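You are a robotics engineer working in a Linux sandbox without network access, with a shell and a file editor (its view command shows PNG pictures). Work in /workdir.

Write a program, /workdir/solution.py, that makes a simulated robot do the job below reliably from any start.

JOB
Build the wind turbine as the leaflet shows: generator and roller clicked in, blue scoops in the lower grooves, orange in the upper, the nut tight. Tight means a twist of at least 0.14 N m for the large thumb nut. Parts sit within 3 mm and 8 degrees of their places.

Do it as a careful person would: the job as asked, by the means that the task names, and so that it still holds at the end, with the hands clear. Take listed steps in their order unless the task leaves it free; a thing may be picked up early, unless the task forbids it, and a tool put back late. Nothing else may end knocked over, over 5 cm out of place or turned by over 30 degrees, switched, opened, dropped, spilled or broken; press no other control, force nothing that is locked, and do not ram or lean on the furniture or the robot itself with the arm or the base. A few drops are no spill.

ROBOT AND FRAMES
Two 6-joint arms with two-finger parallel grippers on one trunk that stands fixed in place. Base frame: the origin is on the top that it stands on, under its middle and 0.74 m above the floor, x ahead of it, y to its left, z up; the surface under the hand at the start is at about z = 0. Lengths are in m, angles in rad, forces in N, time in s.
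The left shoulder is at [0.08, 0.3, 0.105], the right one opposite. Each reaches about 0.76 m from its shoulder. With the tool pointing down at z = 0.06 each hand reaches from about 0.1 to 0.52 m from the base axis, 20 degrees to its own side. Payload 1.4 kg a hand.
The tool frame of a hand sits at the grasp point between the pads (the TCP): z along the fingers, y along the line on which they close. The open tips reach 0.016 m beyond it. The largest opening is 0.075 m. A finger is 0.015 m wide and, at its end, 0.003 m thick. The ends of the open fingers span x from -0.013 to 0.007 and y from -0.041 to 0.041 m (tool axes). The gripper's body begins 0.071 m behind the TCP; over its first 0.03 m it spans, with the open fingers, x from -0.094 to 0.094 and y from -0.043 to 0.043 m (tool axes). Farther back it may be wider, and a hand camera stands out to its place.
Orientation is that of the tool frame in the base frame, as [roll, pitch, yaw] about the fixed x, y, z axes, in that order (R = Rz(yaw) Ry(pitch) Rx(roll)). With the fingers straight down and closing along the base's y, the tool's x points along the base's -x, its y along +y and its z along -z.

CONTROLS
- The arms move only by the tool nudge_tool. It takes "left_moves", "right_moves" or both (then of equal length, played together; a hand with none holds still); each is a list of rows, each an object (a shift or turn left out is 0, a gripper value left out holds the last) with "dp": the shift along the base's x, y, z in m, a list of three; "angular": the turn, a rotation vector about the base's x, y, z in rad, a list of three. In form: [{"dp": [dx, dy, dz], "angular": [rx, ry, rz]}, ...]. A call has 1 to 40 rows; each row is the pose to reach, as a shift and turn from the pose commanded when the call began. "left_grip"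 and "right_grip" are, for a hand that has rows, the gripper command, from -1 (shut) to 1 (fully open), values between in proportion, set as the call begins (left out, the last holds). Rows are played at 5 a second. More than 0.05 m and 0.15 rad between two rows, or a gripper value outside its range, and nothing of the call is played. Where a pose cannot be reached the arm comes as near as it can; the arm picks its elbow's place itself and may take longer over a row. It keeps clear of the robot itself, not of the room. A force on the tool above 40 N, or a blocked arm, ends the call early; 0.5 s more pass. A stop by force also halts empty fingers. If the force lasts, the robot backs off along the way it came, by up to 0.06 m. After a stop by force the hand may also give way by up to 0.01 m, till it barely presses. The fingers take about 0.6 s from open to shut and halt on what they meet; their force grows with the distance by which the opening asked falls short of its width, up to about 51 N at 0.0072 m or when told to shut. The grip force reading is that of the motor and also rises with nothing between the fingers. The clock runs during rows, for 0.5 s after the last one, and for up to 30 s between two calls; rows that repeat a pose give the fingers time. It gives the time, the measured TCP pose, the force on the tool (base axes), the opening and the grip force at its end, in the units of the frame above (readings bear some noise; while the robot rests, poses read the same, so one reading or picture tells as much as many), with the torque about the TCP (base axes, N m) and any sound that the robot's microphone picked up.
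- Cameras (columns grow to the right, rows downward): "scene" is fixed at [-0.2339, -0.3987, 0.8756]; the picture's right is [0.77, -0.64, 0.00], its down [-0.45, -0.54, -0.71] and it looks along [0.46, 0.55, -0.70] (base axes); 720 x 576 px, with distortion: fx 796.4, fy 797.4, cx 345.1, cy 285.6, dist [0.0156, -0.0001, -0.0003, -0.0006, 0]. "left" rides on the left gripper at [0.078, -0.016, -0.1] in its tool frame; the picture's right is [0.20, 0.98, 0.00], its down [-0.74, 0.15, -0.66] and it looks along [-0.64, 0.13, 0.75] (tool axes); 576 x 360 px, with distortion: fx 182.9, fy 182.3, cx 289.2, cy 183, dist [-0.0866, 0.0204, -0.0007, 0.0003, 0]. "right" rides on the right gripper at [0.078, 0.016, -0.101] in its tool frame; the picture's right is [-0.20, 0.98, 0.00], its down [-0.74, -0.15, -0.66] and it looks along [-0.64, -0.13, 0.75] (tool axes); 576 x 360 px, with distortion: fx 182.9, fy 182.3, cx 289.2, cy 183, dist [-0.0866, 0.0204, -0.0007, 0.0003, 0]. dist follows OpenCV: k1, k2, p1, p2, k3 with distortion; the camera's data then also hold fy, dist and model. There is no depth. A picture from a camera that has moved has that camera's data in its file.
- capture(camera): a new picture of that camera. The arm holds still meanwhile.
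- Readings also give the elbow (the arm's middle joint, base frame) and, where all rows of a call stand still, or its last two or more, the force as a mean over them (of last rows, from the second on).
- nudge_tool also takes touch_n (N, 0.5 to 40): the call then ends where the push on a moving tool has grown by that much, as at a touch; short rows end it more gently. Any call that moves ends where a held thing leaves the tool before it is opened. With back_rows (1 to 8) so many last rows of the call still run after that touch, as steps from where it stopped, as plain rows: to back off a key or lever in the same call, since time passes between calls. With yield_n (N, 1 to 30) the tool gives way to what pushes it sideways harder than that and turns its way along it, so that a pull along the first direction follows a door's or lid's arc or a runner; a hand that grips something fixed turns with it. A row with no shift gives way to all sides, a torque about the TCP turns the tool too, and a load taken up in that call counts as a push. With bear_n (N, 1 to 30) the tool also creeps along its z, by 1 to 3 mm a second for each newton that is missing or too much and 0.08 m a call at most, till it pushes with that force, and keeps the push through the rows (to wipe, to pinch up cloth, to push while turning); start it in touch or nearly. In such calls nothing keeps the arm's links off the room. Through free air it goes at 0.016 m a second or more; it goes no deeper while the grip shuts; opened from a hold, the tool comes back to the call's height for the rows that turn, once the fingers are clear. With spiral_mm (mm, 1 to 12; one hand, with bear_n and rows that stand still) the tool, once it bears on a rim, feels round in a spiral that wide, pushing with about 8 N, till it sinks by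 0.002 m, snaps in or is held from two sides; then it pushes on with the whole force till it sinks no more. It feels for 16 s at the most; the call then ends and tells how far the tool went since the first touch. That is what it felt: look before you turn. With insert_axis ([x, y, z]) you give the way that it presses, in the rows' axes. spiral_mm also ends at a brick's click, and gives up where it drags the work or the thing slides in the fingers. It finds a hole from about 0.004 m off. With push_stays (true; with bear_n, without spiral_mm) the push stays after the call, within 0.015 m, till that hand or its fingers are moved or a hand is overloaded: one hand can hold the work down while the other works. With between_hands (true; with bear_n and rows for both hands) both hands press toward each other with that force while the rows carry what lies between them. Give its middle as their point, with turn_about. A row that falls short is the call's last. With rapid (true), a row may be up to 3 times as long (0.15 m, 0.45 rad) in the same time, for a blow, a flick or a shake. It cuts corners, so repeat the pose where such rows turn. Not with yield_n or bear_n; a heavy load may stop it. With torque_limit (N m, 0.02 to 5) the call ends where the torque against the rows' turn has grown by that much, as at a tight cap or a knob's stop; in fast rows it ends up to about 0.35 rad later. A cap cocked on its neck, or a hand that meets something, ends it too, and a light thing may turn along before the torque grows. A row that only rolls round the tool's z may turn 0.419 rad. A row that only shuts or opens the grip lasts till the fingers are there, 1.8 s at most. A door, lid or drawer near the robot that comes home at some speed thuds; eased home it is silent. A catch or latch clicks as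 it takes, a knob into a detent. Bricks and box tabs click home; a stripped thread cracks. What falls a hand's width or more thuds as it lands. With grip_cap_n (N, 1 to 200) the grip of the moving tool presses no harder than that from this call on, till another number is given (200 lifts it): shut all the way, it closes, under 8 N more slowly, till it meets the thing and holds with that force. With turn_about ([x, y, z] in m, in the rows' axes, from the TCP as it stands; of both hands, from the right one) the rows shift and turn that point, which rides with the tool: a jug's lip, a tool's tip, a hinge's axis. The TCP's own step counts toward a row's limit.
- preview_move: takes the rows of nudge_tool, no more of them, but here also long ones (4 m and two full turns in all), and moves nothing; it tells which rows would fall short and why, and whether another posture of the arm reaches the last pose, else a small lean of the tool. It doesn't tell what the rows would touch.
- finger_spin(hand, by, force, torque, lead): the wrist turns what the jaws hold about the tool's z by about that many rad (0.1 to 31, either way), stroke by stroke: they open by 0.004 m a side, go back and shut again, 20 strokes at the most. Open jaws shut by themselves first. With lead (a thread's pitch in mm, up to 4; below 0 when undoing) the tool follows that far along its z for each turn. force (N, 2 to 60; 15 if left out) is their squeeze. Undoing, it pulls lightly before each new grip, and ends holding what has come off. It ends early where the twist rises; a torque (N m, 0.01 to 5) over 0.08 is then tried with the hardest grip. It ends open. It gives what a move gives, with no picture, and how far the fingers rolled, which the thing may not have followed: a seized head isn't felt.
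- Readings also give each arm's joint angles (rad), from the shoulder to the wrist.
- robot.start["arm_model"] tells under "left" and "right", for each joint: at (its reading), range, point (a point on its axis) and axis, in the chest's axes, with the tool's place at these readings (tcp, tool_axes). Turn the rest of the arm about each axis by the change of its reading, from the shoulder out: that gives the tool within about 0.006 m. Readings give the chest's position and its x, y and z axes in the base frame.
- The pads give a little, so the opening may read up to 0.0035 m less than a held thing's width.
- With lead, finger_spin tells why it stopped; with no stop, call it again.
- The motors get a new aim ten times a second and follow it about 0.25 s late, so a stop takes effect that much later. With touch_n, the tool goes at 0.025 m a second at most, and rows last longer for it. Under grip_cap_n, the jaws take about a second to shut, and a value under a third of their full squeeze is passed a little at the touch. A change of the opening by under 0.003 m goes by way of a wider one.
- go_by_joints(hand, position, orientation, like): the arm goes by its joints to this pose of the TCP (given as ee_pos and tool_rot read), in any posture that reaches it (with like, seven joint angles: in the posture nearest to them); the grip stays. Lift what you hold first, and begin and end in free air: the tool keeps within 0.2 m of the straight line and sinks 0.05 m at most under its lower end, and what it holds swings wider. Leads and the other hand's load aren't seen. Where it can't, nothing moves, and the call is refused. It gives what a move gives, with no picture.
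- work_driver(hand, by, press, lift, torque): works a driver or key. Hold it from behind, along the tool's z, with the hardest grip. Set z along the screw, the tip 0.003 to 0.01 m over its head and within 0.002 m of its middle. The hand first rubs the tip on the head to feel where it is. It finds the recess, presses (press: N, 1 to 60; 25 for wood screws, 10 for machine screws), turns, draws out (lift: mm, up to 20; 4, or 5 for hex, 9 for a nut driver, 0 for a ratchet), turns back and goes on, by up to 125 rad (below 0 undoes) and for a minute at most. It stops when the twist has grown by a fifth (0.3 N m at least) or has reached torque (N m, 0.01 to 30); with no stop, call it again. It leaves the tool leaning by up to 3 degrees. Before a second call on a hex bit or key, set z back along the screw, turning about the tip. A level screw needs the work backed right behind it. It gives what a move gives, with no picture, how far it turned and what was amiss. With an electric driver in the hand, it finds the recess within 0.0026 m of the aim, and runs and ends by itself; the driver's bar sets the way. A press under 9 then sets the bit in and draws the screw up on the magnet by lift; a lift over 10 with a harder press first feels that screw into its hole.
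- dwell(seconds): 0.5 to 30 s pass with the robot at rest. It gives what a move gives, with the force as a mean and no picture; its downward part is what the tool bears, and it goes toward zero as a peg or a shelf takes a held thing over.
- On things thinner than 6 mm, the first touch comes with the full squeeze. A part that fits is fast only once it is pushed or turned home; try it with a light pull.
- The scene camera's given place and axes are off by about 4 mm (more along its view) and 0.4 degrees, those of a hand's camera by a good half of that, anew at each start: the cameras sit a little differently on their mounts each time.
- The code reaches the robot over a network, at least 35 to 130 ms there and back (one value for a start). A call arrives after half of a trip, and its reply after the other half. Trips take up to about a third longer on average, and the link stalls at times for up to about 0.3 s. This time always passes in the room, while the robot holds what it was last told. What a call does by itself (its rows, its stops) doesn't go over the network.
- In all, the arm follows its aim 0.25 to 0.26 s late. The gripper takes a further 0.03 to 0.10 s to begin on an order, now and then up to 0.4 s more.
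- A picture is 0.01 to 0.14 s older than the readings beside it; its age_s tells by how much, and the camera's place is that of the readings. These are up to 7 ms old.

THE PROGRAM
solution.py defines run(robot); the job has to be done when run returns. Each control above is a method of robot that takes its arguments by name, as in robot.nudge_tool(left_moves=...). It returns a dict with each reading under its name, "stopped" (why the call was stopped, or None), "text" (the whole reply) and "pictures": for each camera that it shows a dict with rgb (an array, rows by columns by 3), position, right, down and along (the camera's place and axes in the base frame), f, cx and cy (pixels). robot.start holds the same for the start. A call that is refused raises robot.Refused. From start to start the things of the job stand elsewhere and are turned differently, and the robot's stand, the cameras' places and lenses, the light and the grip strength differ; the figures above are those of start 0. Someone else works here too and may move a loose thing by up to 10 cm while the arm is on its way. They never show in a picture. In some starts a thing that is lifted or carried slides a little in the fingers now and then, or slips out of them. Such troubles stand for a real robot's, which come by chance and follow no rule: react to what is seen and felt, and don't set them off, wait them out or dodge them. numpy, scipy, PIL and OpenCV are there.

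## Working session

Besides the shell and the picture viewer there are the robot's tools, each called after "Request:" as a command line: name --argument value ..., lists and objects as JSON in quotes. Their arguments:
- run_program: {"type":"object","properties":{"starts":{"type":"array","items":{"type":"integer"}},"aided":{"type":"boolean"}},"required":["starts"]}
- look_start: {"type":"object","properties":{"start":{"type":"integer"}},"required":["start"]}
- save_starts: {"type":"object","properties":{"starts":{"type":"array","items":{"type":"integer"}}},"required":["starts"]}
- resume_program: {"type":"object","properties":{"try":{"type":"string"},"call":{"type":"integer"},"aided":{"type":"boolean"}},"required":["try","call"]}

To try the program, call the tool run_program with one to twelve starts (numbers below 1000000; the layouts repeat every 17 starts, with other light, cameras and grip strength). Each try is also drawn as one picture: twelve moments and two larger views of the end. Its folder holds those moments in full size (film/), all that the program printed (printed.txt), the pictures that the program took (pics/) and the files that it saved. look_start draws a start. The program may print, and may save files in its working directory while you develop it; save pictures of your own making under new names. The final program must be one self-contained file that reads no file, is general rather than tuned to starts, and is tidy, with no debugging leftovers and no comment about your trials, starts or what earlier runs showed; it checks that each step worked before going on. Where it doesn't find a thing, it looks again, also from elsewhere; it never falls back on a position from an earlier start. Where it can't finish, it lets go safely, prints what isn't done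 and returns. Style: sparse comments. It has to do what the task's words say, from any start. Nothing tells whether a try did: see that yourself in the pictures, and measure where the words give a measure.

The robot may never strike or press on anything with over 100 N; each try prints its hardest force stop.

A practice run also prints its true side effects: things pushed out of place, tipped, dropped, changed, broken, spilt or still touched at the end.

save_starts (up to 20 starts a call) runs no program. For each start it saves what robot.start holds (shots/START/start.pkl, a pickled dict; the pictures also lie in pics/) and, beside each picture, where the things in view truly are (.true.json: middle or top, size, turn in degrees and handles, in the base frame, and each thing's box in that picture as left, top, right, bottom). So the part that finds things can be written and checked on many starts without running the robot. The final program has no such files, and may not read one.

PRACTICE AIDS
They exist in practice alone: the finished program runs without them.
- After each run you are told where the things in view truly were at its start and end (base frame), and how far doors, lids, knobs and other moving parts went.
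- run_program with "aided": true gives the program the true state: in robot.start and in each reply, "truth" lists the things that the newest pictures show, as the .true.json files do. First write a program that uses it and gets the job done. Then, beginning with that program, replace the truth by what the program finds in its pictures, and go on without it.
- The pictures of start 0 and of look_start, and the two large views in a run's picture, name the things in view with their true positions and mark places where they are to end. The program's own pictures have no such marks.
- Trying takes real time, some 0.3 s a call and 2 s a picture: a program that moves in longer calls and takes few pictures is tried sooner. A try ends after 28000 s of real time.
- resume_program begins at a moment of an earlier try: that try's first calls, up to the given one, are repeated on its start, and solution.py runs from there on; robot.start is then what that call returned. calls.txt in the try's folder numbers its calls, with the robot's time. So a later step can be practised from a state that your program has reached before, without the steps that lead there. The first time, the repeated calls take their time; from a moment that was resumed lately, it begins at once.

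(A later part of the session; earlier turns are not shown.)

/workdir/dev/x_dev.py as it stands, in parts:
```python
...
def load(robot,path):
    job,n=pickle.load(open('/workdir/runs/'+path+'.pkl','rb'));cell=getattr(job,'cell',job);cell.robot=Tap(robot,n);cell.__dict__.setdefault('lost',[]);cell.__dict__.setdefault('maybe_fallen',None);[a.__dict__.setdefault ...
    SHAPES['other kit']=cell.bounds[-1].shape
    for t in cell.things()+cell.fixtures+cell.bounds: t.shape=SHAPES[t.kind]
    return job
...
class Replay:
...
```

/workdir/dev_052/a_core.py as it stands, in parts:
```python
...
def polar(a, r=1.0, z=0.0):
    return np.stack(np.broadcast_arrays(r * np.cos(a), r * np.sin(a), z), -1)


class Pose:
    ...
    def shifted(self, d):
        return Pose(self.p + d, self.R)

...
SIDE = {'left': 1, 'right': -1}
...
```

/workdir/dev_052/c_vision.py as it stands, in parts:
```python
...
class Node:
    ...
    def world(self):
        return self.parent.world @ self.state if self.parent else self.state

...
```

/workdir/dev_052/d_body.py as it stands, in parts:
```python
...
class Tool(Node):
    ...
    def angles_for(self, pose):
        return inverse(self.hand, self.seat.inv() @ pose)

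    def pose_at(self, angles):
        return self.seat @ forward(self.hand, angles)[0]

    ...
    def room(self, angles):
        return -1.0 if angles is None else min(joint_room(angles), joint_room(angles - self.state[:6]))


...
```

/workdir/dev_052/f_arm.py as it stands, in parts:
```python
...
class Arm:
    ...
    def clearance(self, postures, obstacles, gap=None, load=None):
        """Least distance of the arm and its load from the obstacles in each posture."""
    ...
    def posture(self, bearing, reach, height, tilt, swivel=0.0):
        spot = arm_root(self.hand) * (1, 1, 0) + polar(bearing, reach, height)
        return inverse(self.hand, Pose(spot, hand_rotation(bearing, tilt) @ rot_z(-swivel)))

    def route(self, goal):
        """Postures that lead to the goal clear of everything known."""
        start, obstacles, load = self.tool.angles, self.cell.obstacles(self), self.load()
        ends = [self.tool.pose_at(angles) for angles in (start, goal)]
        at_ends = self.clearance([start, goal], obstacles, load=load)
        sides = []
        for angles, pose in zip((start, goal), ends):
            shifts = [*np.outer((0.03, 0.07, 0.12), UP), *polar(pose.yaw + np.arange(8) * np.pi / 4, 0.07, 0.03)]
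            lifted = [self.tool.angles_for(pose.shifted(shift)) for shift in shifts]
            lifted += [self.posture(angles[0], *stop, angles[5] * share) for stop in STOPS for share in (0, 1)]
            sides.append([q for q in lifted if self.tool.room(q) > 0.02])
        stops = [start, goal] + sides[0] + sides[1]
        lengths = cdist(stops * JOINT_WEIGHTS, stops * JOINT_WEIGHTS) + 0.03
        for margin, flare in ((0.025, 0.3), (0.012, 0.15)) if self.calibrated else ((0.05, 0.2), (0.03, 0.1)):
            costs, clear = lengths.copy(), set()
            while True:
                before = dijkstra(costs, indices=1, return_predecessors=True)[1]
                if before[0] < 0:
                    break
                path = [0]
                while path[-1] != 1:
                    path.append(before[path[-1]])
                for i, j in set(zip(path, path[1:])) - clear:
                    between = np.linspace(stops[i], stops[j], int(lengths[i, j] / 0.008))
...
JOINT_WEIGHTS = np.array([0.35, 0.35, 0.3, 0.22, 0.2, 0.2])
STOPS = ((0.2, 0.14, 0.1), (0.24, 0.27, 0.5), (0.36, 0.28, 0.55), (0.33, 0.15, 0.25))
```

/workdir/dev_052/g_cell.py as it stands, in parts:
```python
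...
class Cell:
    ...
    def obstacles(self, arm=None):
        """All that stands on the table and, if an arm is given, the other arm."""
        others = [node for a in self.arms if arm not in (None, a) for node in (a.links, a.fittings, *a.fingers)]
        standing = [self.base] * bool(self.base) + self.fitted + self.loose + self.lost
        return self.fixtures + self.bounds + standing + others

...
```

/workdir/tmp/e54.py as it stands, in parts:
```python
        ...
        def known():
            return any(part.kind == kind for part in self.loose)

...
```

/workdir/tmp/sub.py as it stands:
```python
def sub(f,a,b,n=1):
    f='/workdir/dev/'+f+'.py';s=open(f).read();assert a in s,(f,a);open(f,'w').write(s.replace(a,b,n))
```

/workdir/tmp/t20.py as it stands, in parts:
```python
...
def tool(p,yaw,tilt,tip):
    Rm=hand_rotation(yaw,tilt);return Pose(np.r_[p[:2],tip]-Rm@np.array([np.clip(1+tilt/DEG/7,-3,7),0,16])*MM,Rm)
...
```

```bash
cd /workdir && cat dev/e_find.py && sed -n 95,224p dev/b_shapes.py
```

```text
from d_body import *


# ----------------------------------------------------------- finding parts

SCOOPS = ('blue', 'orange')
HUES = {'pine': (163, 210, 0.2), 'green': (135, 170, 0.35), 'blue': (230, 280, 0.33), 'orange': (41, 64, 0.45),
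        'yellow': (64, 95, 0.45), 'red': (10, 42, 0.45), 'slate': (205, 295, 0.08)}
# Per kind: the paint that gives it away, that patch's height, a radius within it and radii beyond it (mm).
PATCHES = {'base': ('pine', 13, 40, 100), 'disc': ('green', 3, 45, 60), 'plate': ('white', 3, 47, 57),
           'wheel': ('yellow', 9, 19, 31), 'blue': ('blue', 26, 6, 44), 'orange': ('orange', 26, 6, 44),
           'generator': ('slate', 13, 10, 31), 'nut': ('black', 8, 11, 26), 'roller': ('red', 6, 4, 16),
           'bearing': ('seal', 8, 7.7, 10.4, 5.2)}
# Leans at which a part may come to rest after a fall (degrees).
FALLS = {'generator': (0, 30, 90, 115, 140), 'roller': (0, 90), 'bearing': (0,), 'wheel': (0, 20),
         'plate': (0, 15), 'blue': (0, 90, -90), 'orange': (0, 90, -90), 'disc': (0, 15), 'nut': (0, 90)}
CELL = 0.0015


def paint_map(view, paint):
    """How much each pixel looks like the paint; against the table, it stands out by about 1."""
    if paint == 'seal':
        return np.log(np.maximum(view.image[..., 0], 0) + 6) / -0.175
    light, a, b = cv2.split(cv2.GaussianBlur(view.image, (0, 0), 0.7))
    light = np.maximum(light, 0) + 6
    saturation = np.hypot(a, b) / light
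    if paint not in HUES:
        return np.log(light * (1 + saturation)) / -0.7 if paint == 'black' else np.log(light) / 0.22 - 4 * saturation
    low, high, least = HUES[paint]
    if paint == 'slate':
        saturation = np.minimum(saturation, 0.5 - saturation)
    hue = np.degrees(np.arctan2(b, a)) % 360
    return np.clip(np.minimum(hue - low, high - hue) / 4 + 0.5, 0, 1) * np.clip(saturation / least - 0.5, 0, 1)


def table_grid(low, high, z):
    x, y = np.meshgrid(np.arange(low[0], high[0], CELL), np.arange(low[1], high[1], CELL), indexing='ij')
    return np.stack([x, y, np.full_like(x, z)], -1)


def in_sight(view, scene, points):
    flat = points.reshape(-1, 3)
    sight = flat - view.node.world.p
    free = cast(scene, view.node.world.p, unit(sight))[0] > norm(sight)
    return (free & view.inside(view.project(flat))).reshape(points.shape[:-1])


def bare(view, scene, grid):
    """Where on a grid nothing known covers the picture."""
    coarse, eye = grid[2::4, 2::4], view.node.world.p
    empty = np.isinf(cast(scene, eye, unit(coarse.reshape(-1, 3) - eye))[0]).reshape(coarse.shape[:2])
    return (cv2.resize(np.float32(empty), grid.shape[1::-1]) > 0.6) & view.inside(view.project(grid))


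def patch_places(view, paints, kind, scene, low, high):
    """Places between two corners where a patch like the kind's shows, the likeliest first."""
    _, z, *radii = PATCHES[kind]
    beyond = max(radii)
    grid = table_grid(np.subtract(low, beyond * MM), np.add(high, beyond * MM), z * MM)
    values = np.where(bare(view, scene, grid), sample(paints, view.project(grid)), np.float32('nan'))
    score = np.zeros_like(values)
    for way in polar(np.arange(20) * np.pi / 10, MM / CELL)[:, :2]:
        inner, *outer = (np.roll(values, np.round(r * way).astype(int), (0, 1)) for r in radii)
        score += np.nan_to_num(np.clip(inner - np.max(outer, 0), -0.6, 0.6)) / 12
    score = cv2.GaussianBlur(score, (0, 0), 0.3 if kind == 'bearing' else 1)
    score *= np.all((grid[..., :2] >= low) & (grid[..., :2] <= high), axis=-1)
    while score.max() > 0.12:
        place = grid[np.unravel_index(score.argmax(), score.shape)]
        score[norm(grid - place) < max(0.6 * beyond, 12) * MM] = 0
        yield place * (1, 1, 0)


def stencil(view, thing, margin):
    """A grid of pixels round the thing, with the thing's depth and its softened patch on it."""
    middle = thing.world(thing.shape.middle)
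    reach = (thing.shape.size + margin) / view.scale(middle)
    steps = np.linspace(-reach, reach, 48)
    pixels = view.project(middle) + np.stack(np.meshgrid(steps, steps), -1)
    depth, paint = (x.reshape(48, 48) for x in cast([thing], view.node.world.p, view.rays(pixels)))
    patch = np.float32(paint == PAINT[PATCHES[thing.kind][0]])
    return pixels, depth, cv2.GaussianBlur(patch, (0, 0), max(24 / reach, 0.5))


def slide_into_place(view, paints, thing):
    """Shifts the thing on the table to where its patch matches best; gives the match."""
    pixels, _, patch = stencil(view, thing, 20 * MM)
    template = np.float32(1.15 * patch - cv2.GaussianBlur(patch, (0, 0), 2))
    match = cv2.filter2D(sample(paints, pixels) - 0.5, -1, template, borderType=cv2.BORDER_REPLICATE)[12:37, 12:37]
    row, column = np.unravel_index(match.argmax(), match.shape)
    middle, eye = thing.world(thing.shape.middle), view.node.world.p
    ray = view.rays(view.project(middle) + pixels[row + 12, column + 12] - pixels[24, 24])[0]
    thing.state = thing.state.shifted(eye + ray * (middle - eye)[2] / ray[2] - middle)
    return match.max()


def likeness(view, paints, thing, scene):
    """How well the thing's patch shows where it should, from 0 to 1."""
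    pixels, depth, patch = stencil(view, thing, 2 * MM)
    other = cast(scene, view.node.world.p, view.rays(pixels))[0].reshape(depth.shape)
    near = cv2.dilate(np.uint8(np.isfinite(depth)), np.ones((7, 7))) > 0
    shown = near & view.inside(pixels) & (depth <= other)
    least = {'black': 0.75, 'pine': 0.25}.get(PATCHES[thing.kind][0], 0.45)
    if patch[shown].sum() <= least * patch.sum() or patch[shown].std() < 0.1:
        return 0
    (own, shared), (_, seen) = np.cov(patch[shown], sample(paints, pixels)[shown])
    return np.clip(shared / own / 0.7, 0, 1) * max(shared, 0) / np.sqrt(own * seen + 1e-12)


def seal_likeness(view, paints, bearing, scene):
    """How much of the bearing's seal shows darker than the steel on both its sides, from 0 to 1."""
    _, z, *radii = PATCHES['bearing']
    points = bearing.world(polar(np.arange(24) * np.pi / 12, np.c_[radii], z) * MM)
    seal, *steel = sample(paints, view.project(points), cv2.INTER_CUBIC)
    return max(np.mean(np.clip(3 * (seal - np.max(steel, 0)), -1, 1) * in_sight(view, scene, points[0])), 0) ** 2


def groove_pose(view, plate, scene):
    """The plate's pose, turned so that its grooves lie on the darkest lines."""
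    arc = np.linspace(0.1, np.pi - 0.1, 14)
    lines = GROOVE.p + polar(arc, np.array([[17.0], [14.3], [19.7]]) * MM, GROOVE_DEPTH)
    poses = [plate.world @ upright((0, 0, 0), yaw) for yaw in np.arange(0, 360, 2) * DEG]
    points = np.array([pose(lines) for pose in poses])
    light = sample(view.image, view.project(points))[..., 0]
    darker = np.clip(light[:, 1:].min(1) - light[:, 0], -10, 30) * in_sight(view, scene, points[:, 0] + 2 * MM * UP)
    return poses[darker.sum(1).reshape(3, -1).sum(0).argmax()]


def has_fallen(part):
    return part.world.p[2] > 2 * MM or part.world.lean > 2 * DEG


def leeway(part, shift, turn):
    """Covariance of a loose part's pose; only one that has fallen may also lie higher or lean."""
    return doubt(shift, shift / 2, turn, turn) if has_fallen(part) else doubt(shift, yaw=turn)


def overlaps(thing, scene):
    if thing.kind == 'base':
        return False
    body = thing.shape.solids[0]
    foot = thing.world(polar(body.arc(MM), body.radius - MM, 2.7 * MM)) + 3 * MM * UP * has_fallen(thing)
    return foot[:, 2].min() < 0 or any(other.shape.solids[0].distance(other.world.local(foot)).min() < 0.5 * MM
                                       for other in scene)


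def settle(view, paints, thing, scene):
    """Fits the thing's outline to the view; gives the score of that match, from 0 to 1."""
    sighting = [(view, [thing], scene + [thing])]
    reach = np.clip(min(thing.shape.radius / 4, 5 * MM) / view.scale(thing.world.p), 2, 9)
    Belief().assume(thing, leeway(thing, 6, 15)).fit(sighting, (reach,))
    if thing.kind == 'plate':
        thing.state = groove_pose(view, thing, scene + [thing])
    found, count = matched(Belief().assume(thing, leeway(thing, 6, 15)).fit(sighting, (3, 2)))
    judge = seal_likeness if thing.kind == 'bearing' else likeness
    return 0 if overlaps(thing, scene) else judge(view, paints, thing, scene) * found / max(count, 10)


def standing_poses(kind, place):
    if kind in SCOOPS:
        return [upright(place - polar(yaw, 0.008), yaw) for yaw in np.arange(0, 360, 20) * DEG]
    return [upright(place, -np.pi / 2)]


def fallen_poses(kind, place, eye, base):
    """How a fallen part may lie, on the table or on the base, if it shows at this place."""
    slab = base.shape.solids[0]
    nearer = place + (eye - place) * slab.corners[:, 2].max() / eye[2]
    spots = [place] + [nearer] * bool(slab.distance(base.world.local(nearer[None]))[0] < 0.01)
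    return [resting(kind, spot, rot_z(yaw * DEG) @ rot_y(lean * DEG)) for spot in spots for lean in FALLS[kind]
            for yaw in range(0, 360 if lean or kind in SCOOPS else 1, 60 if 0 < lean < 45 else 24)]


def match_at(view, paints, kind, place, scene, base=None):
    """The best match (score, thing) for a thing that stands near a place or, if the base is given, has fallen there."""
    poses = fallen_poses(kind, place, view.node.world.p, base) if base else standing_poses(kind, place)
    tries = [Node(pose, None, kind) for pose in poses]
    if PATCHES[kind][0] in HUES:
        tries = sorted(tries, key=lambda thing: -slide_into_place(view, paints, thing))[:max(3, len(tries) // 6)]
    return max(((settle(view, paints, thing, scene), thing) for thing in tries), key=lambda match: match[0])


def misread(view, part, scene, base=None):
    """Whether a part of the scene matches the view clearly better when it is turned another way."""
    paints, scene = paint_map(view, PATCHES[part.kind][0]), [thing for thing in scene if thing is not part]
    own = settle(view, paints, Node(part.world, None, part.kind), scene)
    score, other = match_at(view, paints, part.kind, part.world(skin(part.kind).mean(0)) * (1, 1, 0), scene, base)
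    return score > max(own + 0.2, 0.75) and norm(other.world.minus(part.world)[3:]) > 25 * DEG


def find(view, kind, scene, low, high, base=None):
    """The best match (score, thing) for a thing between two corners that is not yet in the scene."""
    paints, best = paint_map(view, PATCHES[kind][0]), (0.0, None)
    places = patch_places(view, paints, kind, [thing for thing in scene if thing is not base], low, high)
    for place in itertools.islice(places, 3 if base else 8):
        best = max(best, match_at(view, paints, kind, place, scene, base), key=lambda match: match[0])
        if best[0] > 0.85:
            break
    return best
    """Convex solid given by its corners (mm); its edges are pairs of their numbers."""

    def __init__(self, paint, corners, edges=()):
        self.paint, self.corners, self.edges = PAINT[paint], np.array(list(corners)) * MM, edges
        self.planes = np.unique(ConvexHull(self.corners).equations.round(7), axis=0)

    def distance(self, points):
        return (points @ self.planes[:, :3].T + self.planes[:, 3]).max(1)

    def depth(self, eye, rays):
        rate = rays @ self.planes[:, :3].T + 1e-12
        t = -(self.planes[:, :3] @ eye + self.planes[:, 3]) / rate
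        enter, leave = np.where(rate < 0, t, -np.inf).max(1), np.where(rate > 0, t, np.inf).min(1)
        return np.where((enter < leave) & (enter > 0), enter, np.inf)

    def curves(self, eye, step):
        for i, j in self.edges:
            a, b = self.corners[i], self.corners[j]
            faces = np.abs(self.planes @ np.r_[(a + b) / 2, 1]) < 1e-6
            yield straight(a, b, self.planes[faces, :3].sum(0), step)


class Clutter(Block):
    """A region that is taken up by other things, except round the places where parts have stood."""

    def __init__(self, *sides):
        super().__init__('unknown', itertools.product(*sides))
        self.clearings = [np.zeros(2)]

    def distance(self, points):
        return np.maximum(super().distance(points), 0.05 - cdist(points[:, :2], self.clearings).min(1))


class Balls:
    """Rough bulk of the robot's parts (m)."""
    paint = PAINT['unknown']

    def __init__(self, centres, radii):
        self.centres, self.radii = centres, radii
        self.corners = np.vstack([centres - radii[:, None], centres + radii[:, None]])

    def distance(self, points):
        return (cdist(points, self.centres) - self.radii).min(1)

    def depth(self, eye, rays):
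        along = rays @ (self.centres - eye).T
        inside = along ** 2 - norm(self.centres - eye) ** 2 + self.radii ** 2
        return np.where((inside > 0) & (along > 0), along, np.inf).min(1)


def box(paint, xs, ys, zs, edges=()):
    return Block(paint, itertools.product(xs, ys, zs), edges)


class Shape:
    def __init__(self, *solids):
        self.solids = solids
        corners = np.vstack([s.corners for s in solids])
        self.middle = (corners.min(0) + corners.max(0)) / 2
        self.size = norm(corners.max(0) - self.middle)
        self.radius, self.height = corners[:, 0].max(), corners[:, 2].max()


def finger_shape(side):
    tip = [(x, y, z) for x, z in ((-4.8, 14.4), (7, 14)) for y in (-0.25, 2.3)]
    waist = [(x, y, -15) for x in (-29.5, 7.2) for y in (0.25, 7.45)]
    root = [(x, y, z) for z in (-52, -72) for x in (-58, 7) for y in (2, 24)]
    return Shape(Block('finger', np.multiply(tip + waist, (1, side, 1)), ((0, 4), (3, 7), (0, 2), (2, 3))),
                 Block('unknown', np.multiply(waist + root, (1, side, 1))))


def grooves(paint, radius, top, edges, bore):
    return [Round(paint, radius, 3, top, edges, bore, polar(a, 30), a + np.pi / 2) for a in THIRDS]


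BOX_EDGES = [(i, i + bit) for i in range(8) for bit in (1, 2, 4) if not i & bit]
THIRDS = np.arange(3) * 2 * np.pi / 3
EASEL = ((205, 0), (205, 8), (370, 260), (420, 260), (420, 0))
SHAPES = {
    'base': Shape(box('pine', (-54.3, 84.3), (-49.4, 49.4), (1.2, 15.2), BOX_EDGES), Round('pine', 8, 15.2, 37),
                  Round('steel', 3.95, 37, 195, 'S'), Round('steel', 3, 195, 198),
                  Round('pine', 17, 15.2, 21, '', 14.5, (35, 0)), Round('red', 2.4, 15.2, 27, 'S', at=(69.5, -34)),
                  box('unknown', (-73, 103), (-11, 11), (0, 3))),
    'generator': Shape(Round('slate', 13.6, 2, 23.1, 'TBS'), Round('black', 13.5, 0, 2),
                       Round('slate', 13.1, -0.02, 1, 'B'), Round('brass', 3.4, 23.1, 24.5, 'TB'),
                       Round('steel', 1.2, 24.5, 35)),
    'roller': Shape(Round('red', 6.7, 1, 11.8, 'TBS'), Round('hole', 1.7, 2, 11.85, 'T')),
    'bearing': Shape(Round('steel', 11, 0, 8), Round('black', 9.1, 1, 8.05, 'Tt', 6.3), Round('black', 4.3, 1, 8.05)),
    'wheel': Shape(Round('black', 27.9, 0.7, 8.7, 'TBS'), Round('yellow', 25.1, 1, 8.9, 'T'),
                   Round('yellow', 9, 1, 12.9), Round('hole', 4, 1, 12.95, 'T')),
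    'plate': Shape(Round('white', 52, 1.3, 2.9, 'TB'), Round('white', 9, 0, 56, 'TS'), Round('hole', 4, 1, 56.05, 'T'),
                   *grooves('white', 20.5, 8.8, '', 13.5), *grooves('groove', 18.8, 8.85, 'Tt', 15.2)),
    'blue': Shape(Round('blue', 17.9, 0.9, 52, 'TBtbSE', 16.1, facing=0)),
    'orange': Shape(Round('orange', 17.9, 0.9, 52, 'TBtbSE', 16.1, facing=0)),
    'disc': Shape(Round('green', 52, 1.4, 2.4, 'TB'), Round('green', 9, 0, 14, 'TS'),
                  Round('hole', 3.9, 1, 14.05, 'T')),
    'nut': Shape(Round('black', 14.5, 3, 15, 'TBS'), Round('black', 8, 0, 3), Round('void', 4.2, 1, 15.05, 'T')),
    # The surroundings, in the frame of the turbine's base.
    'leaflets': Shape(*(Block('print', [(x, *yz) for x in xs for yz in EASEL]) for xs in ((-245, 245), (440, 900)))),
    'wall': Shape(box('unknown', (-600, -490), (-600, 600), (0, 900))),
    'other kit': Shape(Clutter((345, 900), (-125, 190), (0, 56))),
    # The robot.
    'finger+': finger_shape(1),
    'finger-': finger_shape(-1),
    'palm': Shape(box('unknown', (-94, 8), (-45, 45), (-95, -64)), Round('unknown', 30, -220, -95, at=(-44, 0))),
    'trunk': Shape(Round('unknown', 53, 0, 30), Round('unknown', 42, 30, 60),
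                   Balls(np.linspace((0, 0, 0.08), (-0.16, 0, 0.54), 20), np.full(20, 0.03)),
                   Balls(np.array([(-0.16, 0, 0.6), (-0.115, 0, 0.68)]), np.array([0.04, 0.06])),
                   *(Round('unknown', 45, 0, 80, at=(60, y)) for y in (-300, 300)),
                   *(box('unknown', (20, 100), (y - 103, y + 103), (0, 22)) for y in (-300, 300))),
    'trunk margin': Shape(Round('unknown', 65, 0, 42)),
}
ROUND = ('generator', 'roller', 'bearing', 'wheel', 'disc', 'nut')
GROOVE = upright((0.030, 0, 0.003), np.pi / 2)
GROOVE_DEPTH = 0.006


@functools.lru_cache(maxsize=None)
def skin(kind):
    """Points on a part's sides and bottom."""
    body = SHAPES[kind].solids[0]
    rings = [(solid, solid.radius, z) for solid in SHAPES[kind].solids[:2]
             for z in np.linspace(solid.z0, solid.z1, int((solid.z1 - solid.z0) / 0.01) + 2)]
    rings += [(body, radius, body.z0) for radius in np.arange(0.02, body.radius - 5 * MM, 0.01)]
    return np.vstack([polar(solid.arc(0.01), radius, z) for solid, radius, z in rings])


def resting(kind, spot, R):
    """The pose of a part that, turned like this, rests with its middle over a spot."""
    return Pose(spot - R @ SHAPES[kind].middle * (1, 1, 0) - (skin(kind) @ R[2]).min() * UP, R)
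```

```bash
cd /workdir && cat tmp/t69.py tmp/tr.py tmp/mont.py; grep -v sink runs/052_start162/v.txt | cut -c1-200 | tail -45
```

```text
"""righting plans for parts laid down here and there"""
import sys,os;sys.path.insert(0,'/workdir/dev');os.chdir('/workdir/tmp/f')
from x_dev import *
run=sys.argv[1];cell=load(Replay(run),f'{run}/state_s0');rng=np.random.default_rng(int(sys.argv[2]))
for kind,lean in (('blue',90),('blue',-90)):
    part=next(p for p in cell.loose if p.kind==kind);st=part.state
    for i in range(4):
        spot=st.p if i<3 else cell.base.world((.06,.025,.015))
        yaw=rng.uniform(-3.1,3.1);part.state=resting(kind,spot,rot_z(yaw)@rot_y(lean*DEG));t=time.time();p=plan_righting(cell,part)
        tl=lambda T:round(np.arcsin(T.R[2,0])/-DEG)
        print(kind,lean,(spot*1e3).round(),'yaw',round(yaw/DEG),'cost',round(p.cost,1),*(() if np.isinf(p.cost) else (p.arm.hand,'pick',tl(part.world@p.grasp),'set',tl(p.spot@p.grasp),'end lean',round(p.spot.lean/DEG))),f'{time.time()-t:.1f}s',flush=True)
    part.state=st
"""python3 tmp/tr.py run name n0 n1: truth of the named things above the table"""
import pickle,sys,numpy as np
run,names,a,b=sys.argv[1],sys.argv[2].split(','),int(sys.argv[3]),int(sys.argv[4])
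import os;H=os.environ.get('H','left')
f=open('/workdir/runs/'+run+'/log.pkl','rb')
while f.peek(1):
    n,name,k,r=pickle.load(f)
    if a<=n<=b and name not in ('capture','preview_move'):
        g=[t for t in r.get('truth') or [] if any(x in t['name'] for x in names) and (t['centre'][2]>.04 or np.linalg.norm(np.subtract(t['centre'],r[H+'_ee_pos']))<.06)]
        print(n,name[:2],*(np.array(r[H+'_ee_pos'])*1e3).round(1),'F',*r[H+'_contact_force'],round(r[H+'_finger_gap']*1e3,1),*[f"| {t['name'][-5:]} {' '.join(str(round(v*1e3)) for v in t['centre'])} y{t['yaw']:.0f} t{t['tilt']}" for t in g])
import sys,glob
from PIL import Image,ImageDraw
run=sorted(glob.glob(f'/workdir/runs/{sys.argv[1]}*'))[0];ns=sys.argv[2:];C=min(len(ns),3)
have=[int(f[-10:-6]) for f in glob.glob(run+'/v*_h.jpg')];S=420
o=Image.new('RGB',(S*C,S*((len(ns)+2)//3)))
for k,n in enumerate(ns):
    n=min(have,key=lambda h:abs(h-int(n)))
    a=Image.open(f'{run}/v{n:04d}_h.jpg');o.paste(a.crop((390,260,770,640)).resize((S,S),Image.LANCZOS),(k%3*S,k//3*S));ImageDraw.Draw(o).text((k%3*S+4,k//3*S+4),str(n),fill='yellow')
o.save('/workdir/tmp/a.png')
plan generator 13.2 left [217. 159.] tilt 90 arc 1 spot [232.  95.  13.]
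  [46 t58.1] every row is in reach
closed [ 0.11 -0.21  0.15] gap 26.6
plan generator 3.0 left [235.  99.] tilt 51 arc 1 spot [217. 108.   3.]
  [74 t87.8] every row is in reach
  [77 t93.5] look (445, 517) 0.6s ODD plate(68.9 -47.2 0 4)
closed [ 0.8  -0.27  0.74] gap 26.4
  [82 t99.4] look (482, 537) 0.9s ODD plate(68.9 -47.2 0 4)
misread blue
  [82] found blue [ 203. -174.   -0.] (10 -18 -0 -132.5)
  [86 t112.2] look (1359, 1441) 1.0s ODD blue(10 -18 -0 -132.4)
  [86] found blue [ 186. -148.    0.] (6.1 -1.8 0 -0)
plan generator 2.1 left [220. 108.] tilt 0 arc 120 spot None
  [104] found plate [144.  29.  -0.] (5.7 0.2 0 -0.1)
  [105 t136.2] every row is in reach
closed [-0.59  0.11 -1.  ] gap 26.9
[122] generator lined off -0.9 1.9 11.5 | err 0.3 -0.1 0 | foot 28 tilt 0 (0.4) | F 4 -4.8 -0.1
  [138 t170.1] heard: snap
[140] generator entered off -0.1 -0.7 -1.2 | err -0 -0.6 -1.7 | foot 16 tilt 0 (0.3) | F 3 -3.4 4.9
let go generator False [ 0.26 -0.21  0.42  0.09  0.04  0.  ]
[144] done generator est -0.2 -35.3 16.4 lean -0.1 -0 | err -0.2 -0.3 -0.1 | z 16 51 yaw 142.0 tilt 0
SAVED s1 at call 144 t174.9
plan roller 10.4 right [ 454. -217.] tilt 20 arc -96 spot [229. -63.   0.]
Trying again: there is no free way for the arm.
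plan roller 10.4 right [ 454. -217.] tilt 20 arc -96 spot [229. -63.   0.]
Trying again: there is no free way for the arm.
plan roller 10.4 right [ 454. -217.] tilt 20 arc -96 spot [229. -63.   0.]
Trying again: there is no free way for the arm.
plan roller 10.4 right [ 454. -217.] tilt 20 arc -96 spot [229. -63.   0.]
Trying again: there is no free way for the arm.
plan roller 10.4 right [ 454. -217.] tilt 20 arc -96 spot [229. -63.   0.]
Trying again: there is no free way for the arm.
plan roller 10.4 right [ 454. -217.] tilt 20 arc -96 spot [229. -63.   0.]
Trying again: there is no free way for the arm.
plan roller 10.4 right [ 454. -217.] tilt 20 arc -96 spot [229. -63.   0.]
Trying again: there is no free way for the arm.
plan roller 10.4 right [ 454. -217.] tilt 20 arc -96 spot [229. -63.   0.]
Trying again: there is no free way for the arm.
plan roller 10.4 right [ 454. -217.] tilt 20 arc -96 spot [229. -63.   0.]
Trying again: there is no free way for the arm.
plan roller 10.4 right [ 454. -217.] tilt 20 arc -96 spot [229. -63.   0.]
STOPPED there is no free way for the arm
SAVED end at call 144 t174.9
The left arm stays where it is: there is no free way for the arm.
real 347 clicks 1
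```

```bash
cd /workdir && cat > tmp/t70.py <<'E'
import sys,os;sys.path.insert(0,'/workdir/dev');os.chdir('/workdir/tmp/f')
from x_dev import *
run='052_start162';cell=load(Replay(run),f'{run}/state_end');arm=cell.arms[0]
print('angles',arm.tool.angles.round(2),'room',arm.tool.room(arm.tool.angles),'tool',arm.tool.world.p,'gap',arm.gap,'base',cell.base.world.p)
places = ((1.2, 0.37), (1.2, 0.25), (0.9, 0.25), (0.6, 0.25), (0.3, 0.25), (0, 0.25))
postures = [arm.posture(bearing * SIDE[arm.hand], reach, 0.2, 0.3) for bearing, reach in places]
print(arm.clearance(postures,cell.obstacles(arm)))
for o in cell.obstacles(arm): print(o.kind,o.world.p.round(3),arm.clearance([arm.tool.angles],[o]).round(4))
for p in postures:
    try: print(np.round(arm.route(p),2))
    except Setback as e: print(e)
E
python3 tmp/t70.py; sed -n 1,170p dev/a_core.py | sed -n 95,170p
```

```text
angles [-0.73  0.69 -0.46 -0.23 -0.02  0.  ] room 0.15178209823230773 tool [0.35 0.04 0.08] gap 0.0358 base [0.35 0.08 0.  ]
[-0.1  -0.06 -0.01  0.05  0.09  0.09]
trunk [0. 0. 0.] [0.07]
leaflets [0.35 0.08 0.  ] [0.07]
trunk margin [0. 0. 0.] [0.07]
wall [0.35 0.08 0.  ] [0.07]
other kit [0.35 0.08 0.  ] [0.07]
base [0.35 0.08 0.  ] [0.01]
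generator [0.35 0.04 0.02] [0.02]
blue [ 0.38 -0.17  0.  ] [0.07]
blue [ 0.44  0.16 -0.  ] [0.07]
orange [ 0.43 -0.15  0.  ] [0.07]
orange [ 0.34 -0.27  0.  ] [0.07]
orange [ 0.26 -0.2   0.  ] [0.07]
plate [ 0.48  0.04 -0.  ] [0.07]
wheel [0.31 0.21 0.  ] [0.07]
nut [ 0.36 -0.08 -0.  ] [0.07]
roller [ 0.45 -0.22 -0.  ] [0.07]
bearing [ 0.05 -0.14  0.  ] [0.07]
disc [ 0.47  0.36 -0.  ] [0.07]
blue [ 0.19 -0.15  0.  ] [0.07]
plate [ 0.14  0.03 -0.  ] [0.07]
None [0. 0. 0.] [0.07]
None [ 0.2  -0.65  0.2 ] [0.07]
finger+ [ 0.23 -0.63  0.2 ] [0.07]
finger- [ 0.16 -0.66  0.2 ] [0.07]
[[-0.73  0.69 -0.46 -0.23 -0.02  0.  ]
 [ 1.2  -0.25 -0.1  -0.15  0.    0.  ]
 [ 1.2   0.33 -0.44 -0.19 -0.   -0.  ]]
there is no free way for the arm
there is no free way for the arm
there is no free way for the arm
there is no free way for the arm
there is no free way for the arm
    @property
    def yaw(self):
        return heading(self.R[:, 0])

    @property
    def lean(self):
        return np.arccos(np.clip(self.R[2, 2], -1, 1))


def upright(p, yaw=0.0):
    return Pose(p, rot_z(yaw))


def on_table(pose):
    return upright(pose.p * (1, 1, 0), pose.yaw)


# -------------------------------------------------------------- kinematics

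FINGERS_DOWN = np.diag([-1.0, 1.0, -1.0])
LINKS = np.array([[0.02, 0, 0], [0, 0, 0.264], [0.245, 0, 0.06], [0, 0, -0.074], [0, 0, 0], [-0.044, 0, -0.1663]])
JOINT_AXES = (2, 1, 1, 1, 0, 2)
JOINT_LOW = np.array([-2.58, -1.536, -1.536, -3.107, -1.536, -2.059])
JOINT_HIGH = np.array([2.58, 2.059, 1.483, -0.035, 1.536, 2.059])
SIDE = {'left': 1, 'right': -1}


def hand_rotation(yaw, tilt):
    """Pads upright, the camera looking along yaw, the fingers leaning that way by tilt."""
    return rot_z(yaw) @ rot_y(-tilt) @ FINGERS_DOWN


def arm_root(hand):
    return np.array([0.06, 0.3 * SIDE[hand], 0.105])


def forward(hand, q):
    """Tool pose, joint points and joint axes."""
    p, R = arm_root(hand), np.eye(3)
    points, axes = np.empty((6, 3)), np.empty((6, 3))
    for j, axis in enumerate(JOINT_AXES):
        points[j], axes[j] = p, R[:, axis]
        R = R @ (rot_x, rot_y, rot_z)[axis](q[j])
        p = p + R @ LINKS[j]
    return Pose(p, R @ FINGERS_DOWN), points, axes


def inverse(hand, pose):
    """Joint angles with the elbow up, or None beyond reach. Limits are not applied."""
    R = pose.R @ FINGERS_DOWN
    wrist = pose.p - R @ LINKS[5] - arm_root(hand)
    q1 = heading(wrist)
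    M = rot_z(-q1) @ R
    pitch, q5, q6 = np.arctan2(M[0, 2], M[2, 2]), -np.arcsin(np.clip(M[1, 2], -1, 1)), np.arctan2(M[1, 0], M[1, 1])
    r = np.hypot(wrist[0], wrist[1]) - LINKS[0, 0] - LINKS[3, 2] * np.sin(pitch)
    z = wrist[2] - LINKS[3, 2] * np.cos(pitch)
    upper, fore = norm(LINKS[1]), norm(LINKS[2])
    cosine = (r * r + z * z - upper ** 2 - fore ** 2) / (2 * upper * fore)
    if abs(cosine) >= 1:
        return None
    bend = np.arccos(cosine)
    q2 = np.arctan2(r, z) - np.arctan2(fore * np.sin(bend), upper + fore * cosine)
    q3 = bend - np.arctan2(LINKS[2, 0], LINKS[2, 2])
    return np.array([q1, q2, q3, pitch - q2 - q3, q5, q6])


def joint_room(q):
    """Least distance to a joint's end or to the outstretched elbow."""
    if q is None:
        return -1.0
    return min(np.min(q - JOINT_LOW), np.min(JOINT_HIGH - q), q[2] + 1.05)


def jacobian(hand, q, point=None):
    pose, points, axes = forward(hand, q)
    return np.vstack([np.cross(axes, (pose.p if point is None else point) - points).T, axes.T])
```

```bash
cd /workdir && cat >> tmp/t70.py <<'E'
np.set_printoptions(precision=1,linewidth=200,suppress=True)
start=arm.tool.angles;pose=arm.tool.pose_at(start);obs=cell.obstacles(arm)
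print('start',arm.clearance([start],obs)*1e3, pose.yaw/DEG)
shifts = [*np.outer((0.03, 0.07, 0.12), UP), *polar(pose.yaw + np.arange(8) * np.pi / 4, 0.07, 0.03)]
lifted = [arm.tool.angles_for(pose.shifted(shift)) for shift in shifts]+[arm.posture(start[0], *stop, start[5] * share) for stop in STOPS for share in (0,)]
for q in lifted:
    print(round(arm.tool.room(q),2),arm.clearance(np.linspace(start,q,12),obs)*1e3 if q is not None else None)
goal=postures[4]
print('goal side')
pose=arm.tool.pose_at(goal)
shifts = [*np.outer((0.03, 0.07, 0.12), UP), *polar(pose.yaw + np.arange(8) * np.pi / 4, 0.07, 0.03)]
l2 = [arm.tool.angles_for(pose.shifted(shift)) for shift in shifts]+[arm.posture(goal[0], *stop, goal[5] * share) for stop in STOPS for share in (0,)]
for q in l2:
    print(round(arm.tool.room(q),2),arm.clearance(np.linspace(goal,q,12),obs)*1e3 if q is not None else None)
print('across')
for q in lifted:
    if arm.tool.room(q)>.02: print([round(arm.clearance(np.linspace(q,r,20),obs).min()*1e3) for r in [goal]+l2 if arm.tool.room(r)>.02])
E
python3 tmp/t70.py | sed -n '/^start/,$p'
```

```text
start [11.2] 138.30787234064917
0.02 [11.2 11.3 11.5 11.6 11.6 11.7 11.7 11.6 11.6 11.5 11.3 11.2]
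-0.19 [11.2 12.4 13.4 14.2 14.7 14.9 15.2 16.4 16.5 15.9 14.9 13.7]
-1.0 None
0.19 [ 11.2   5.4  -0.5  -6.6 -12.7 -18.7 -18.1 -14.8 -20.4 -15.5 -16.8 -19.5]
0.15 [11.2  7.3  4.4  2.7  2.4  3.6  6.1  9.6 13.8 18.5 22.4 26. ]
-0.0 [11.2 12.2 14.2 17.  20.5 24.4 28.8 33.5 38.4 43.5 48.7 54.1]
-1.0 None
-1.0 None
-1.0 None
0.0 [11.2 12.7 13.2  6.9  1.3 -2.7 -0.3  4.2 10.5 12.5 13.1 14.6]
0.15 [ 11.2   7.9   5.6   2.   -4.   -9.6 -14.1 -14.8 -11.   -7.4 -11.4 -17. ]
0.18 [ 11.2  -4.5 -20.3 -17.5 -12.3 -10.8  -4.3   6.8  25.1  44.1  62.9  62.9]
0.07 [11.2 -0.5 -8.9 -8.7 -5.6  8.4 28.8 48.8 69.7 91.3 98.1 95.4]
0.11 [11.2  8.5  5.2  5.9  5.8  5.7  8.  10.1 18.  34.7 52.7 71. ]
0.3 [ 11.2   4.7  -2.2  -9.4 -16.8 -13.3 -12.  -11.  -12.  -11.7  -4.3   5. ]
goal side
0.03 [94.5 94.  93.6 93.2 92.8 92.4 92.1 91.8 91.5 91.1 89.8 88.6]
-0.14 [94.5 93.6 92.8 92.2 90.4 87.5 83.1 78.2 73.4 68.6 63.9 59.2]
-0.44 [94.5 93.3 91.  83.2 73.6 64.1 54.8 45.9 37.4 29.5 22.4 16.3]
-0.04 [94.5 91.7 88.9 86.2 83.5 80.9 78.4 75.9 73.5 71.2 69.  66.8]
-0.01 [94.5 93.3 92.2 91.3 90.5 89.9 89.5 89.1 88.9 88.9 88.9 89.1]
0.02 [ 94.5  95.1  95.8  96.7  97.8  99.  100.3 101.8 103.  103.6 104.4 104.7]
0.03 [ 94.5  96.1  97.8  99.6 101.4 102.9 103.1 102.8 101.6 100.4  99.3  98.3]
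0.03 [ 94.5  96.1  97.8  99.5 101.2 101.1 100.2  98.2  96.1  94.1  92.   89.9]
0.03 [94.5 95.1 95.9 96.7 97.6 98.3 95.7 89.6 83.  76.4 69.6 62.7]
0.02 [94.5 93.4 92.6 91.9 91.3 91.  88.3 81.  73.8 66.7 59.6 52.6]
-0.01 [94.5 91.8 89.3 86.9 84.7 82.6 80.7 78.9 77.3 75.9 74.6 73.5]
0.18 [94.5 92.3 89.4 86.4 83.5 80.5 77.6 74.6 71.7 68.8 65.8 62.9]
0.07 [94.5 94.7 94.9 95.1 95.4 95.6 95.9 96.2 96.4 96.7 96.  95.4]
0.11 [ 94.5  98.6 102.9 107.1 109.3 109.1 108.4 107.7 107.  106.3 105.6 103.6]
0.3 [ 94.5  97.5 100.6 103.7 106.8 109.9 113.1 111.3 109.1 106.8 104.6 102.4]
across
[-6, -5, -10, 2, 3, 5, 1, -11, -6, 9, 3]
[-19, -19, -19, -19, -19, -19, -19, -19, -19, -19, -19]
[-12, -13, -7, -10, -12, -13, -7, -15, -13, -15, -17]
[-17, -17, -17, -17, -17, -17, -17, -17, -17, -17, -17]
[63, 63, 63, 63, 63, 63, 53, 63, 63, 63, 61]
[94, 89, 95, 95, 90, 63, 53, 63, 95, 95, 95]
[65, 68, 67, 64, 64, 63, 53, 58, 71, 71, 52]
[5, 5, 5, 5, 5, 5, 5, 5, 5, 5, 5]
```

```bash
cd /workdir && cat > tmp/e1.py <<'E'
from sub import sub
sub('f_arm','''    def route(self, goal):
        """Postures that lead to the goal clear of everything known."""
        start, obstacles, load = self.tool.angles, self.cell.obstacles(self), self.load()
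        ends = [self.tool.pose_at(angles) for angles in (start, goal)]
        at_ends = self.clearance([start, goal], obstacles, load=load)
        sides = []
        for angles, pose in zip((start, goal), ends):
            shifts = [*np.outer((0.03, 0.07, 0.12), UP), *polar(pose.yaw + np.arange(8) * np.pi / 4, 0.07, 0.03)]
            lifted = [self.tool.angles_for(pose.shifted(shift)) for shift in shifts]
            lifted += [self.posture(angles[0], *stop, angles[5] * share) for stop in STOPS for share in (0, 1)]
            sides.append([q for q in lifted if self.tool.room(q) > 0.02])
        stops = [start, goal] + sides[0] + sides[1]
        lengths = cdist(stops * JOINT_WEIGHTS, stops * JOINT_WEIGHTS) + 0.03
        for margin, flare in ((0.025, 0.3), (0.012, 0.15)) if self.calibrated else ((0.05, 0.2), (0.03, 0.1)):
            costs, clear = lengths.copy(), set()
''','''    def stops_near(self, angles, scattered):
        """Postures by way of which this one may be left or reached, with so many scattered round it."""
        pose = self.tool.pose_at(angles)
        shifts = [*np.outer((0.03, 0.07, 0.12), UP), *polar(pose.yaw + np.arange(8) * np.pi / 4, 0.07, 0.03)]
        stops = [self.tool.angles_for(pose.shifted(shift)) for shift in shifts]
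        stops += [self.posture(angles[0], *stop, angles[5] * share) for stop in STOPS for share in (0, 1)]
        for batch in angles + np.random.default_rng(0).normal(0, 0.22, (scattered, 8, 6)):
            free = self.clearance(batch, self.cell.obstacles(self), load=self.load())
            stops.append(batch[np.argmax(np.minimum(free, [self.tool.room(q) for q in batch]))])
        return [q for q in stops if self.tool.room(q) > 0.02]

    def route(self, goal):
        """Postures that lead to the goal clear of everything known."""
        start, obstacles, load = self.tool.angles, self.cell.obstacles(self), self.load()
        ends = [self.tool.pose_at(angles) for angles in (start, goal)]
        at_ends = self.clearance([start, goal], obstacles, load=load)
        for margin, flare, scattered in ROUTINGS if self.calibrated else WARY_ROUTINGS:
            stops = [start, goal] + self.stops_near(start, scattered) + self.stops_near(goal, scattered)
            lengths = cdist(stops * JOINT_WEIGHTS, stops * JOINT_WEIGHTS) + 0.03
            costs, clear = lengths.copy(), set()
''')
sub('f_arm','''(0.33, 0.15, 0.25))
''','''(0.33, 0.15, 0.25))
# Tries at a route: its margin, how fast that grows from a cramped end, and how many postures are scattered.
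ROUTINGS = (0.025, 0.3, 0), (0.012, 0.15, 0), (0.012, 0.1, 25), (0.007, 0.04, 25)
WARY_ROUTINGS = (0.05, 0.2, 0), (0.03, 0.1, 0), (0.025, 0.1, 25)
''')
E
PYTHONPATH=tmp python3 tmp/e1.py && sed -i '/^np.set_printoptions/,$d' tmp/t70.py && sed -i 's/    try: print(np.round(arm.route(p),2))/    t=time.time()\n    try: print(np.round(arm.route(p),2),time.time()-t)/; s/print(e)/print(e,time.time()-t)/' tmp/t70.py && python3 tmp/t70.py | sed -n '/^finger-/,$p'
```

```text
finger- [ 0.16 -0.66  0.2 ] [0.07]
[[-0.73  0.69 -0.46 -0.23 -0.02  0.  ]
 [ 1.2  -0.25 -0.1  -0.15  0.    0.  ]
 [ 1.2   0.33 -0.44 -0.19 -0.   -0.  ]] 4.415256977081299
[[-0.73  0.69 -0.46 -0.23 -0.02  0.  ]
 [ 0.7  -0.06 -0.05 -0.21 -0.02  0.04]
 [ 1.2  -0.15  0.08 -0.23 -0.   -0.  ]] 4.498636960983276
[[-0.73  0.69 -0.46 -0.23 -0.02  0.  ]
 [-0.74  0.56 -0.61 -0.37  0.14  0.23]
 [ 0.9  -0.15  0.08 -0.23 -0.   -0.  ]] 5.389300107955933
[[-0.73  0.69 -0.46 -0.23 -0.02  0.  ]
 [-0.74  0.56 -0.61 -0.37  0.14  0.23]
 [ 0.6  -0.15  0.08 -0.23  0.    0.  ]] 5.703889846801758
[[-0.73  0.69 -0.46 -0.23 -0.02  0.  ]
 [-0.74  0.56 -0.61 -0.37  0.14  0.23]
 [ 0.3  -0.15  0.08 -0.23  0.    0.  ]] 4.674923896789551
[[-0.73  0.69 -0.46 -0.23 -0.02  0.  ]
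 [-0.74  0.56 -0.61 -0.37  0.14  0.23]
 [ 0.   -0.15  0.08 -0.23 -0.    0.  ]] 4.05461049079895
```

```bash
cd /workdir && grep -v sink runs/052_start161/v.txt | cut -c1-220 | sed -n '/SAVED s9/,$p' | head -90
```

```text
SAVED s9 at call 692 t924.1
  [746 t1055.0] look (307, 355) 0.9s ODD blue(-6.5 -3 -0 -1.3 tilt 0/0.7)
plan orange 2.6 left [264.  49.] tilt 20 arc 7 spot None
  [773 t1111.9] every row is in reach
closed [-0.37  0.64  0.33] gap 3.4
[790] orange lined off -0.4 0.4 11.5 | err -0.6 0.3 0.1 | foot 128 tilt 0 (0.6) | F 3.2 -1.2 1.1
[806] orange entered off 0.9 -0.5 -0.3 | err -0.5 -1.6 -0.7 | foot 116 tilt 1 (0.8) | F -3.7 1.5 -1.5
let go orange False [0.28 0.25 1.2  0.49 0.76 4.27]
[811] done orange est 24.8 -17 117.7 lean 0.1 -1.1 | err -0.6 0.3 0.8 | z 117 169 yaw -35.0 tilt 0
SAVED s10 at call 811 t1154.2
  [843 t1244.7] look (311, 343) 0.7s ODD orange(-7.4 -0.9 1 8 tilt 0/1.4)
  [846 t1250.0] look (266, 301) 0.8s ODD orange(-7.4 -0.9 1 8.1 tilt 0/1.4)
  [849 t1257.2] look (110, 110) 0.3s ODD plate(-6.9 -1.7 -0.5 -0.5)
  [865 t1292.4] look (277, 313) 1.0s ODD blue(-6.1 -2.6 -0 -2 tilt 0/0.7)
plan orange 6.1 left [556. -97.] tilt 50 arc 56 spot [289. -28.   0.]
  [892 t1346.2] every row is in reach
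closed [ 1.74 -1.36  2.96] gap 2.2
  [901 t1363.2] look (688, 793) 1.7s ODD wheel(-6.6 -1.4 0)
  [914 t1377.9] look (221, 248) 0.3s ODD plate(-6.6 -2.5 -0.7 -1.5) blue(-7.4 -1.3 -0.1 -179.4 tilt 180/0.2) plate(-6.9 -1.8 -0.5 -0.6) orange(-7.4 -0.9 0.6 8.8 tilt 0/0.8)
  [922 t1390.6] look (358, 448) 0.7s ODD blue(-7.4 -1.3 -0.2 -179.4 tilt 180/0.3)
  [946 t1456.7] look (312, 346) 0.8s ODD orange(-7.4 -0.9 0.4 8.9)
  [949 t1462.5] look (275, 308) 0.8s ODD orange(-7.4 -0.9 0.4 8.9)
  [968 t1504.4] look (340, 377) 0.7s ODD blue(-6.1 -2.8 -0.1 -2.1 tilt 0/0.7)
plan orange 1.3 left [293. -30.] tilt 30 arc -14 spot None
  [995 t1560.9] every row is in reach
closed [ 0.62 -0.63 -0.58] gap 3.7
[1012] orange lined off -0.3 0.9 11.6 | err 0.4 0.3 -0.2 | foot 128 tilt 0 (0.6) | F -1.5 -0.3 3.5
[1026] orange entered off 0.2 -0.4 -0.2 | err -0.2 0.1 0 | foot 116 tilt 1 (0.6) | F -0.6 -0.4 3.3
let go orange False [ 0.07  0.05  0.94 -1.04  0.78 -3.33]
[1031] done orange est -27.1 -13.1 117.2 lean 0.9 0.1 | err -0.2 -0.4 0.2 | z 117 169 yaw -157.0 tilt 0
SAVED s11 at call 1031 t1601.4
  [1063 t1696.1] look (338, 365) 0.8s ODD orange(-7.2 -0.9 0.3 9.6)
  [1069 t1708.7] look (110, 110) 0.4s ODD plate(-6.6 -2 -0.5 0.4)
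  [1085 t1744.2] look (289, 322) 1.0s ODD blue(-6 -3 -0 -2.3 tilt 0/0.7)
Trying again: no orange is in sight.
  [1108] found orange [255. 160.  23.] (-7.4 -6.1 5.8 90 tilt 90/89.9)
plan orange 16.5 left [255. 160.] tilt 110 arc 7 spot [218. 111.  18.]
  [1114 t1808.4] every row is in reach
  [1117 t1812.0] look (83, 160) 0.5s ODD baseNone blue(-7.8 -6.2 1.1 7.4 tilt 1/0.3) plate(-6.5 -2 -0.5 7.3) orange(-2.8 -5 0.3 6.6 tilt 0/0.6)
closed [3.91 2.44 6.5 ] gap 2.8
  [1128 t1824.2] look (305, 414) 2.1s ODD plate(-6.5 -2 -0.5 -0.7) orange(-17.1 -2.9 1.4 95.1 tilt 90/89.5)
  [1128] found orange [270. 220.  22.] (-8.3 -0.2 4.3 -93.1 tilt 90/91.1)
Trying again: the fingers missed the orange.
Trying again: there is no way to grasp the orange.
  [1130 t1824.2] look (305, 416) 1.3s ODD plate(-6.5 -2 -0.5 -0.7)
  [1130] found orange [270. 167.  19.] (-7.3 -1.4 0.2 -84 tilt 90/91.4)
Trying again: there is no way to grasp the orange.
  [1132 t1824.2] look (317, 416) 1.3s ODD plate(-6.5 -2 -0.5 -0.7)
  [1132] found orange [270. 167.  20.] (-8 -1.2 2.5 -91.8 tilt 90/89.5)
Trying again: there is no way to grasp the orange.
  [1134 t1824.2] look (313, 417) 1.0s ODD plate(-6.5 -2 -0.5 -0.7)
  [1134] found orange [269. 167.  18.] (-7.3 -1.3 -0 -83.2 tilt 90/91.5)
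Trying again: there is no way to grasp the orange.
  [1136 t1824.2] look (321, 417) 1.4s ODD plate(-6.5 -2 -0.5 -0.7)
  [1136] found orange [269. 167.  19.] (-7.3 -1.3 0.2 -82.6 tilt 90/91.7)
Trying again: there is no way to grasp the orange.
  [1138 t1824.2] look (317, 417) 1.6s ODD plate(-6.5 -2 -0.5 -0.7)
  [1138] found orange [270. 220.  21.] (-8.2 -0 3.5 -90.9 tilt 90/90.2)
Trying again: there is no way to grasp the orange.
  [1140] found orange [270. 167.  20.] (-8.1 -1.1 2.9 -92.4 tilt 90/89.2)
Trying again: there is no way to grasp the orange.
  [1142] found orange [270. 167.  21.] (-8.3 -1 3.8 -93.4 tilt 90/88.8)
STOPPED there is no way to grasp the orange
SAVED end at call 1142 t1824.2
real 1942 clicks 2
```

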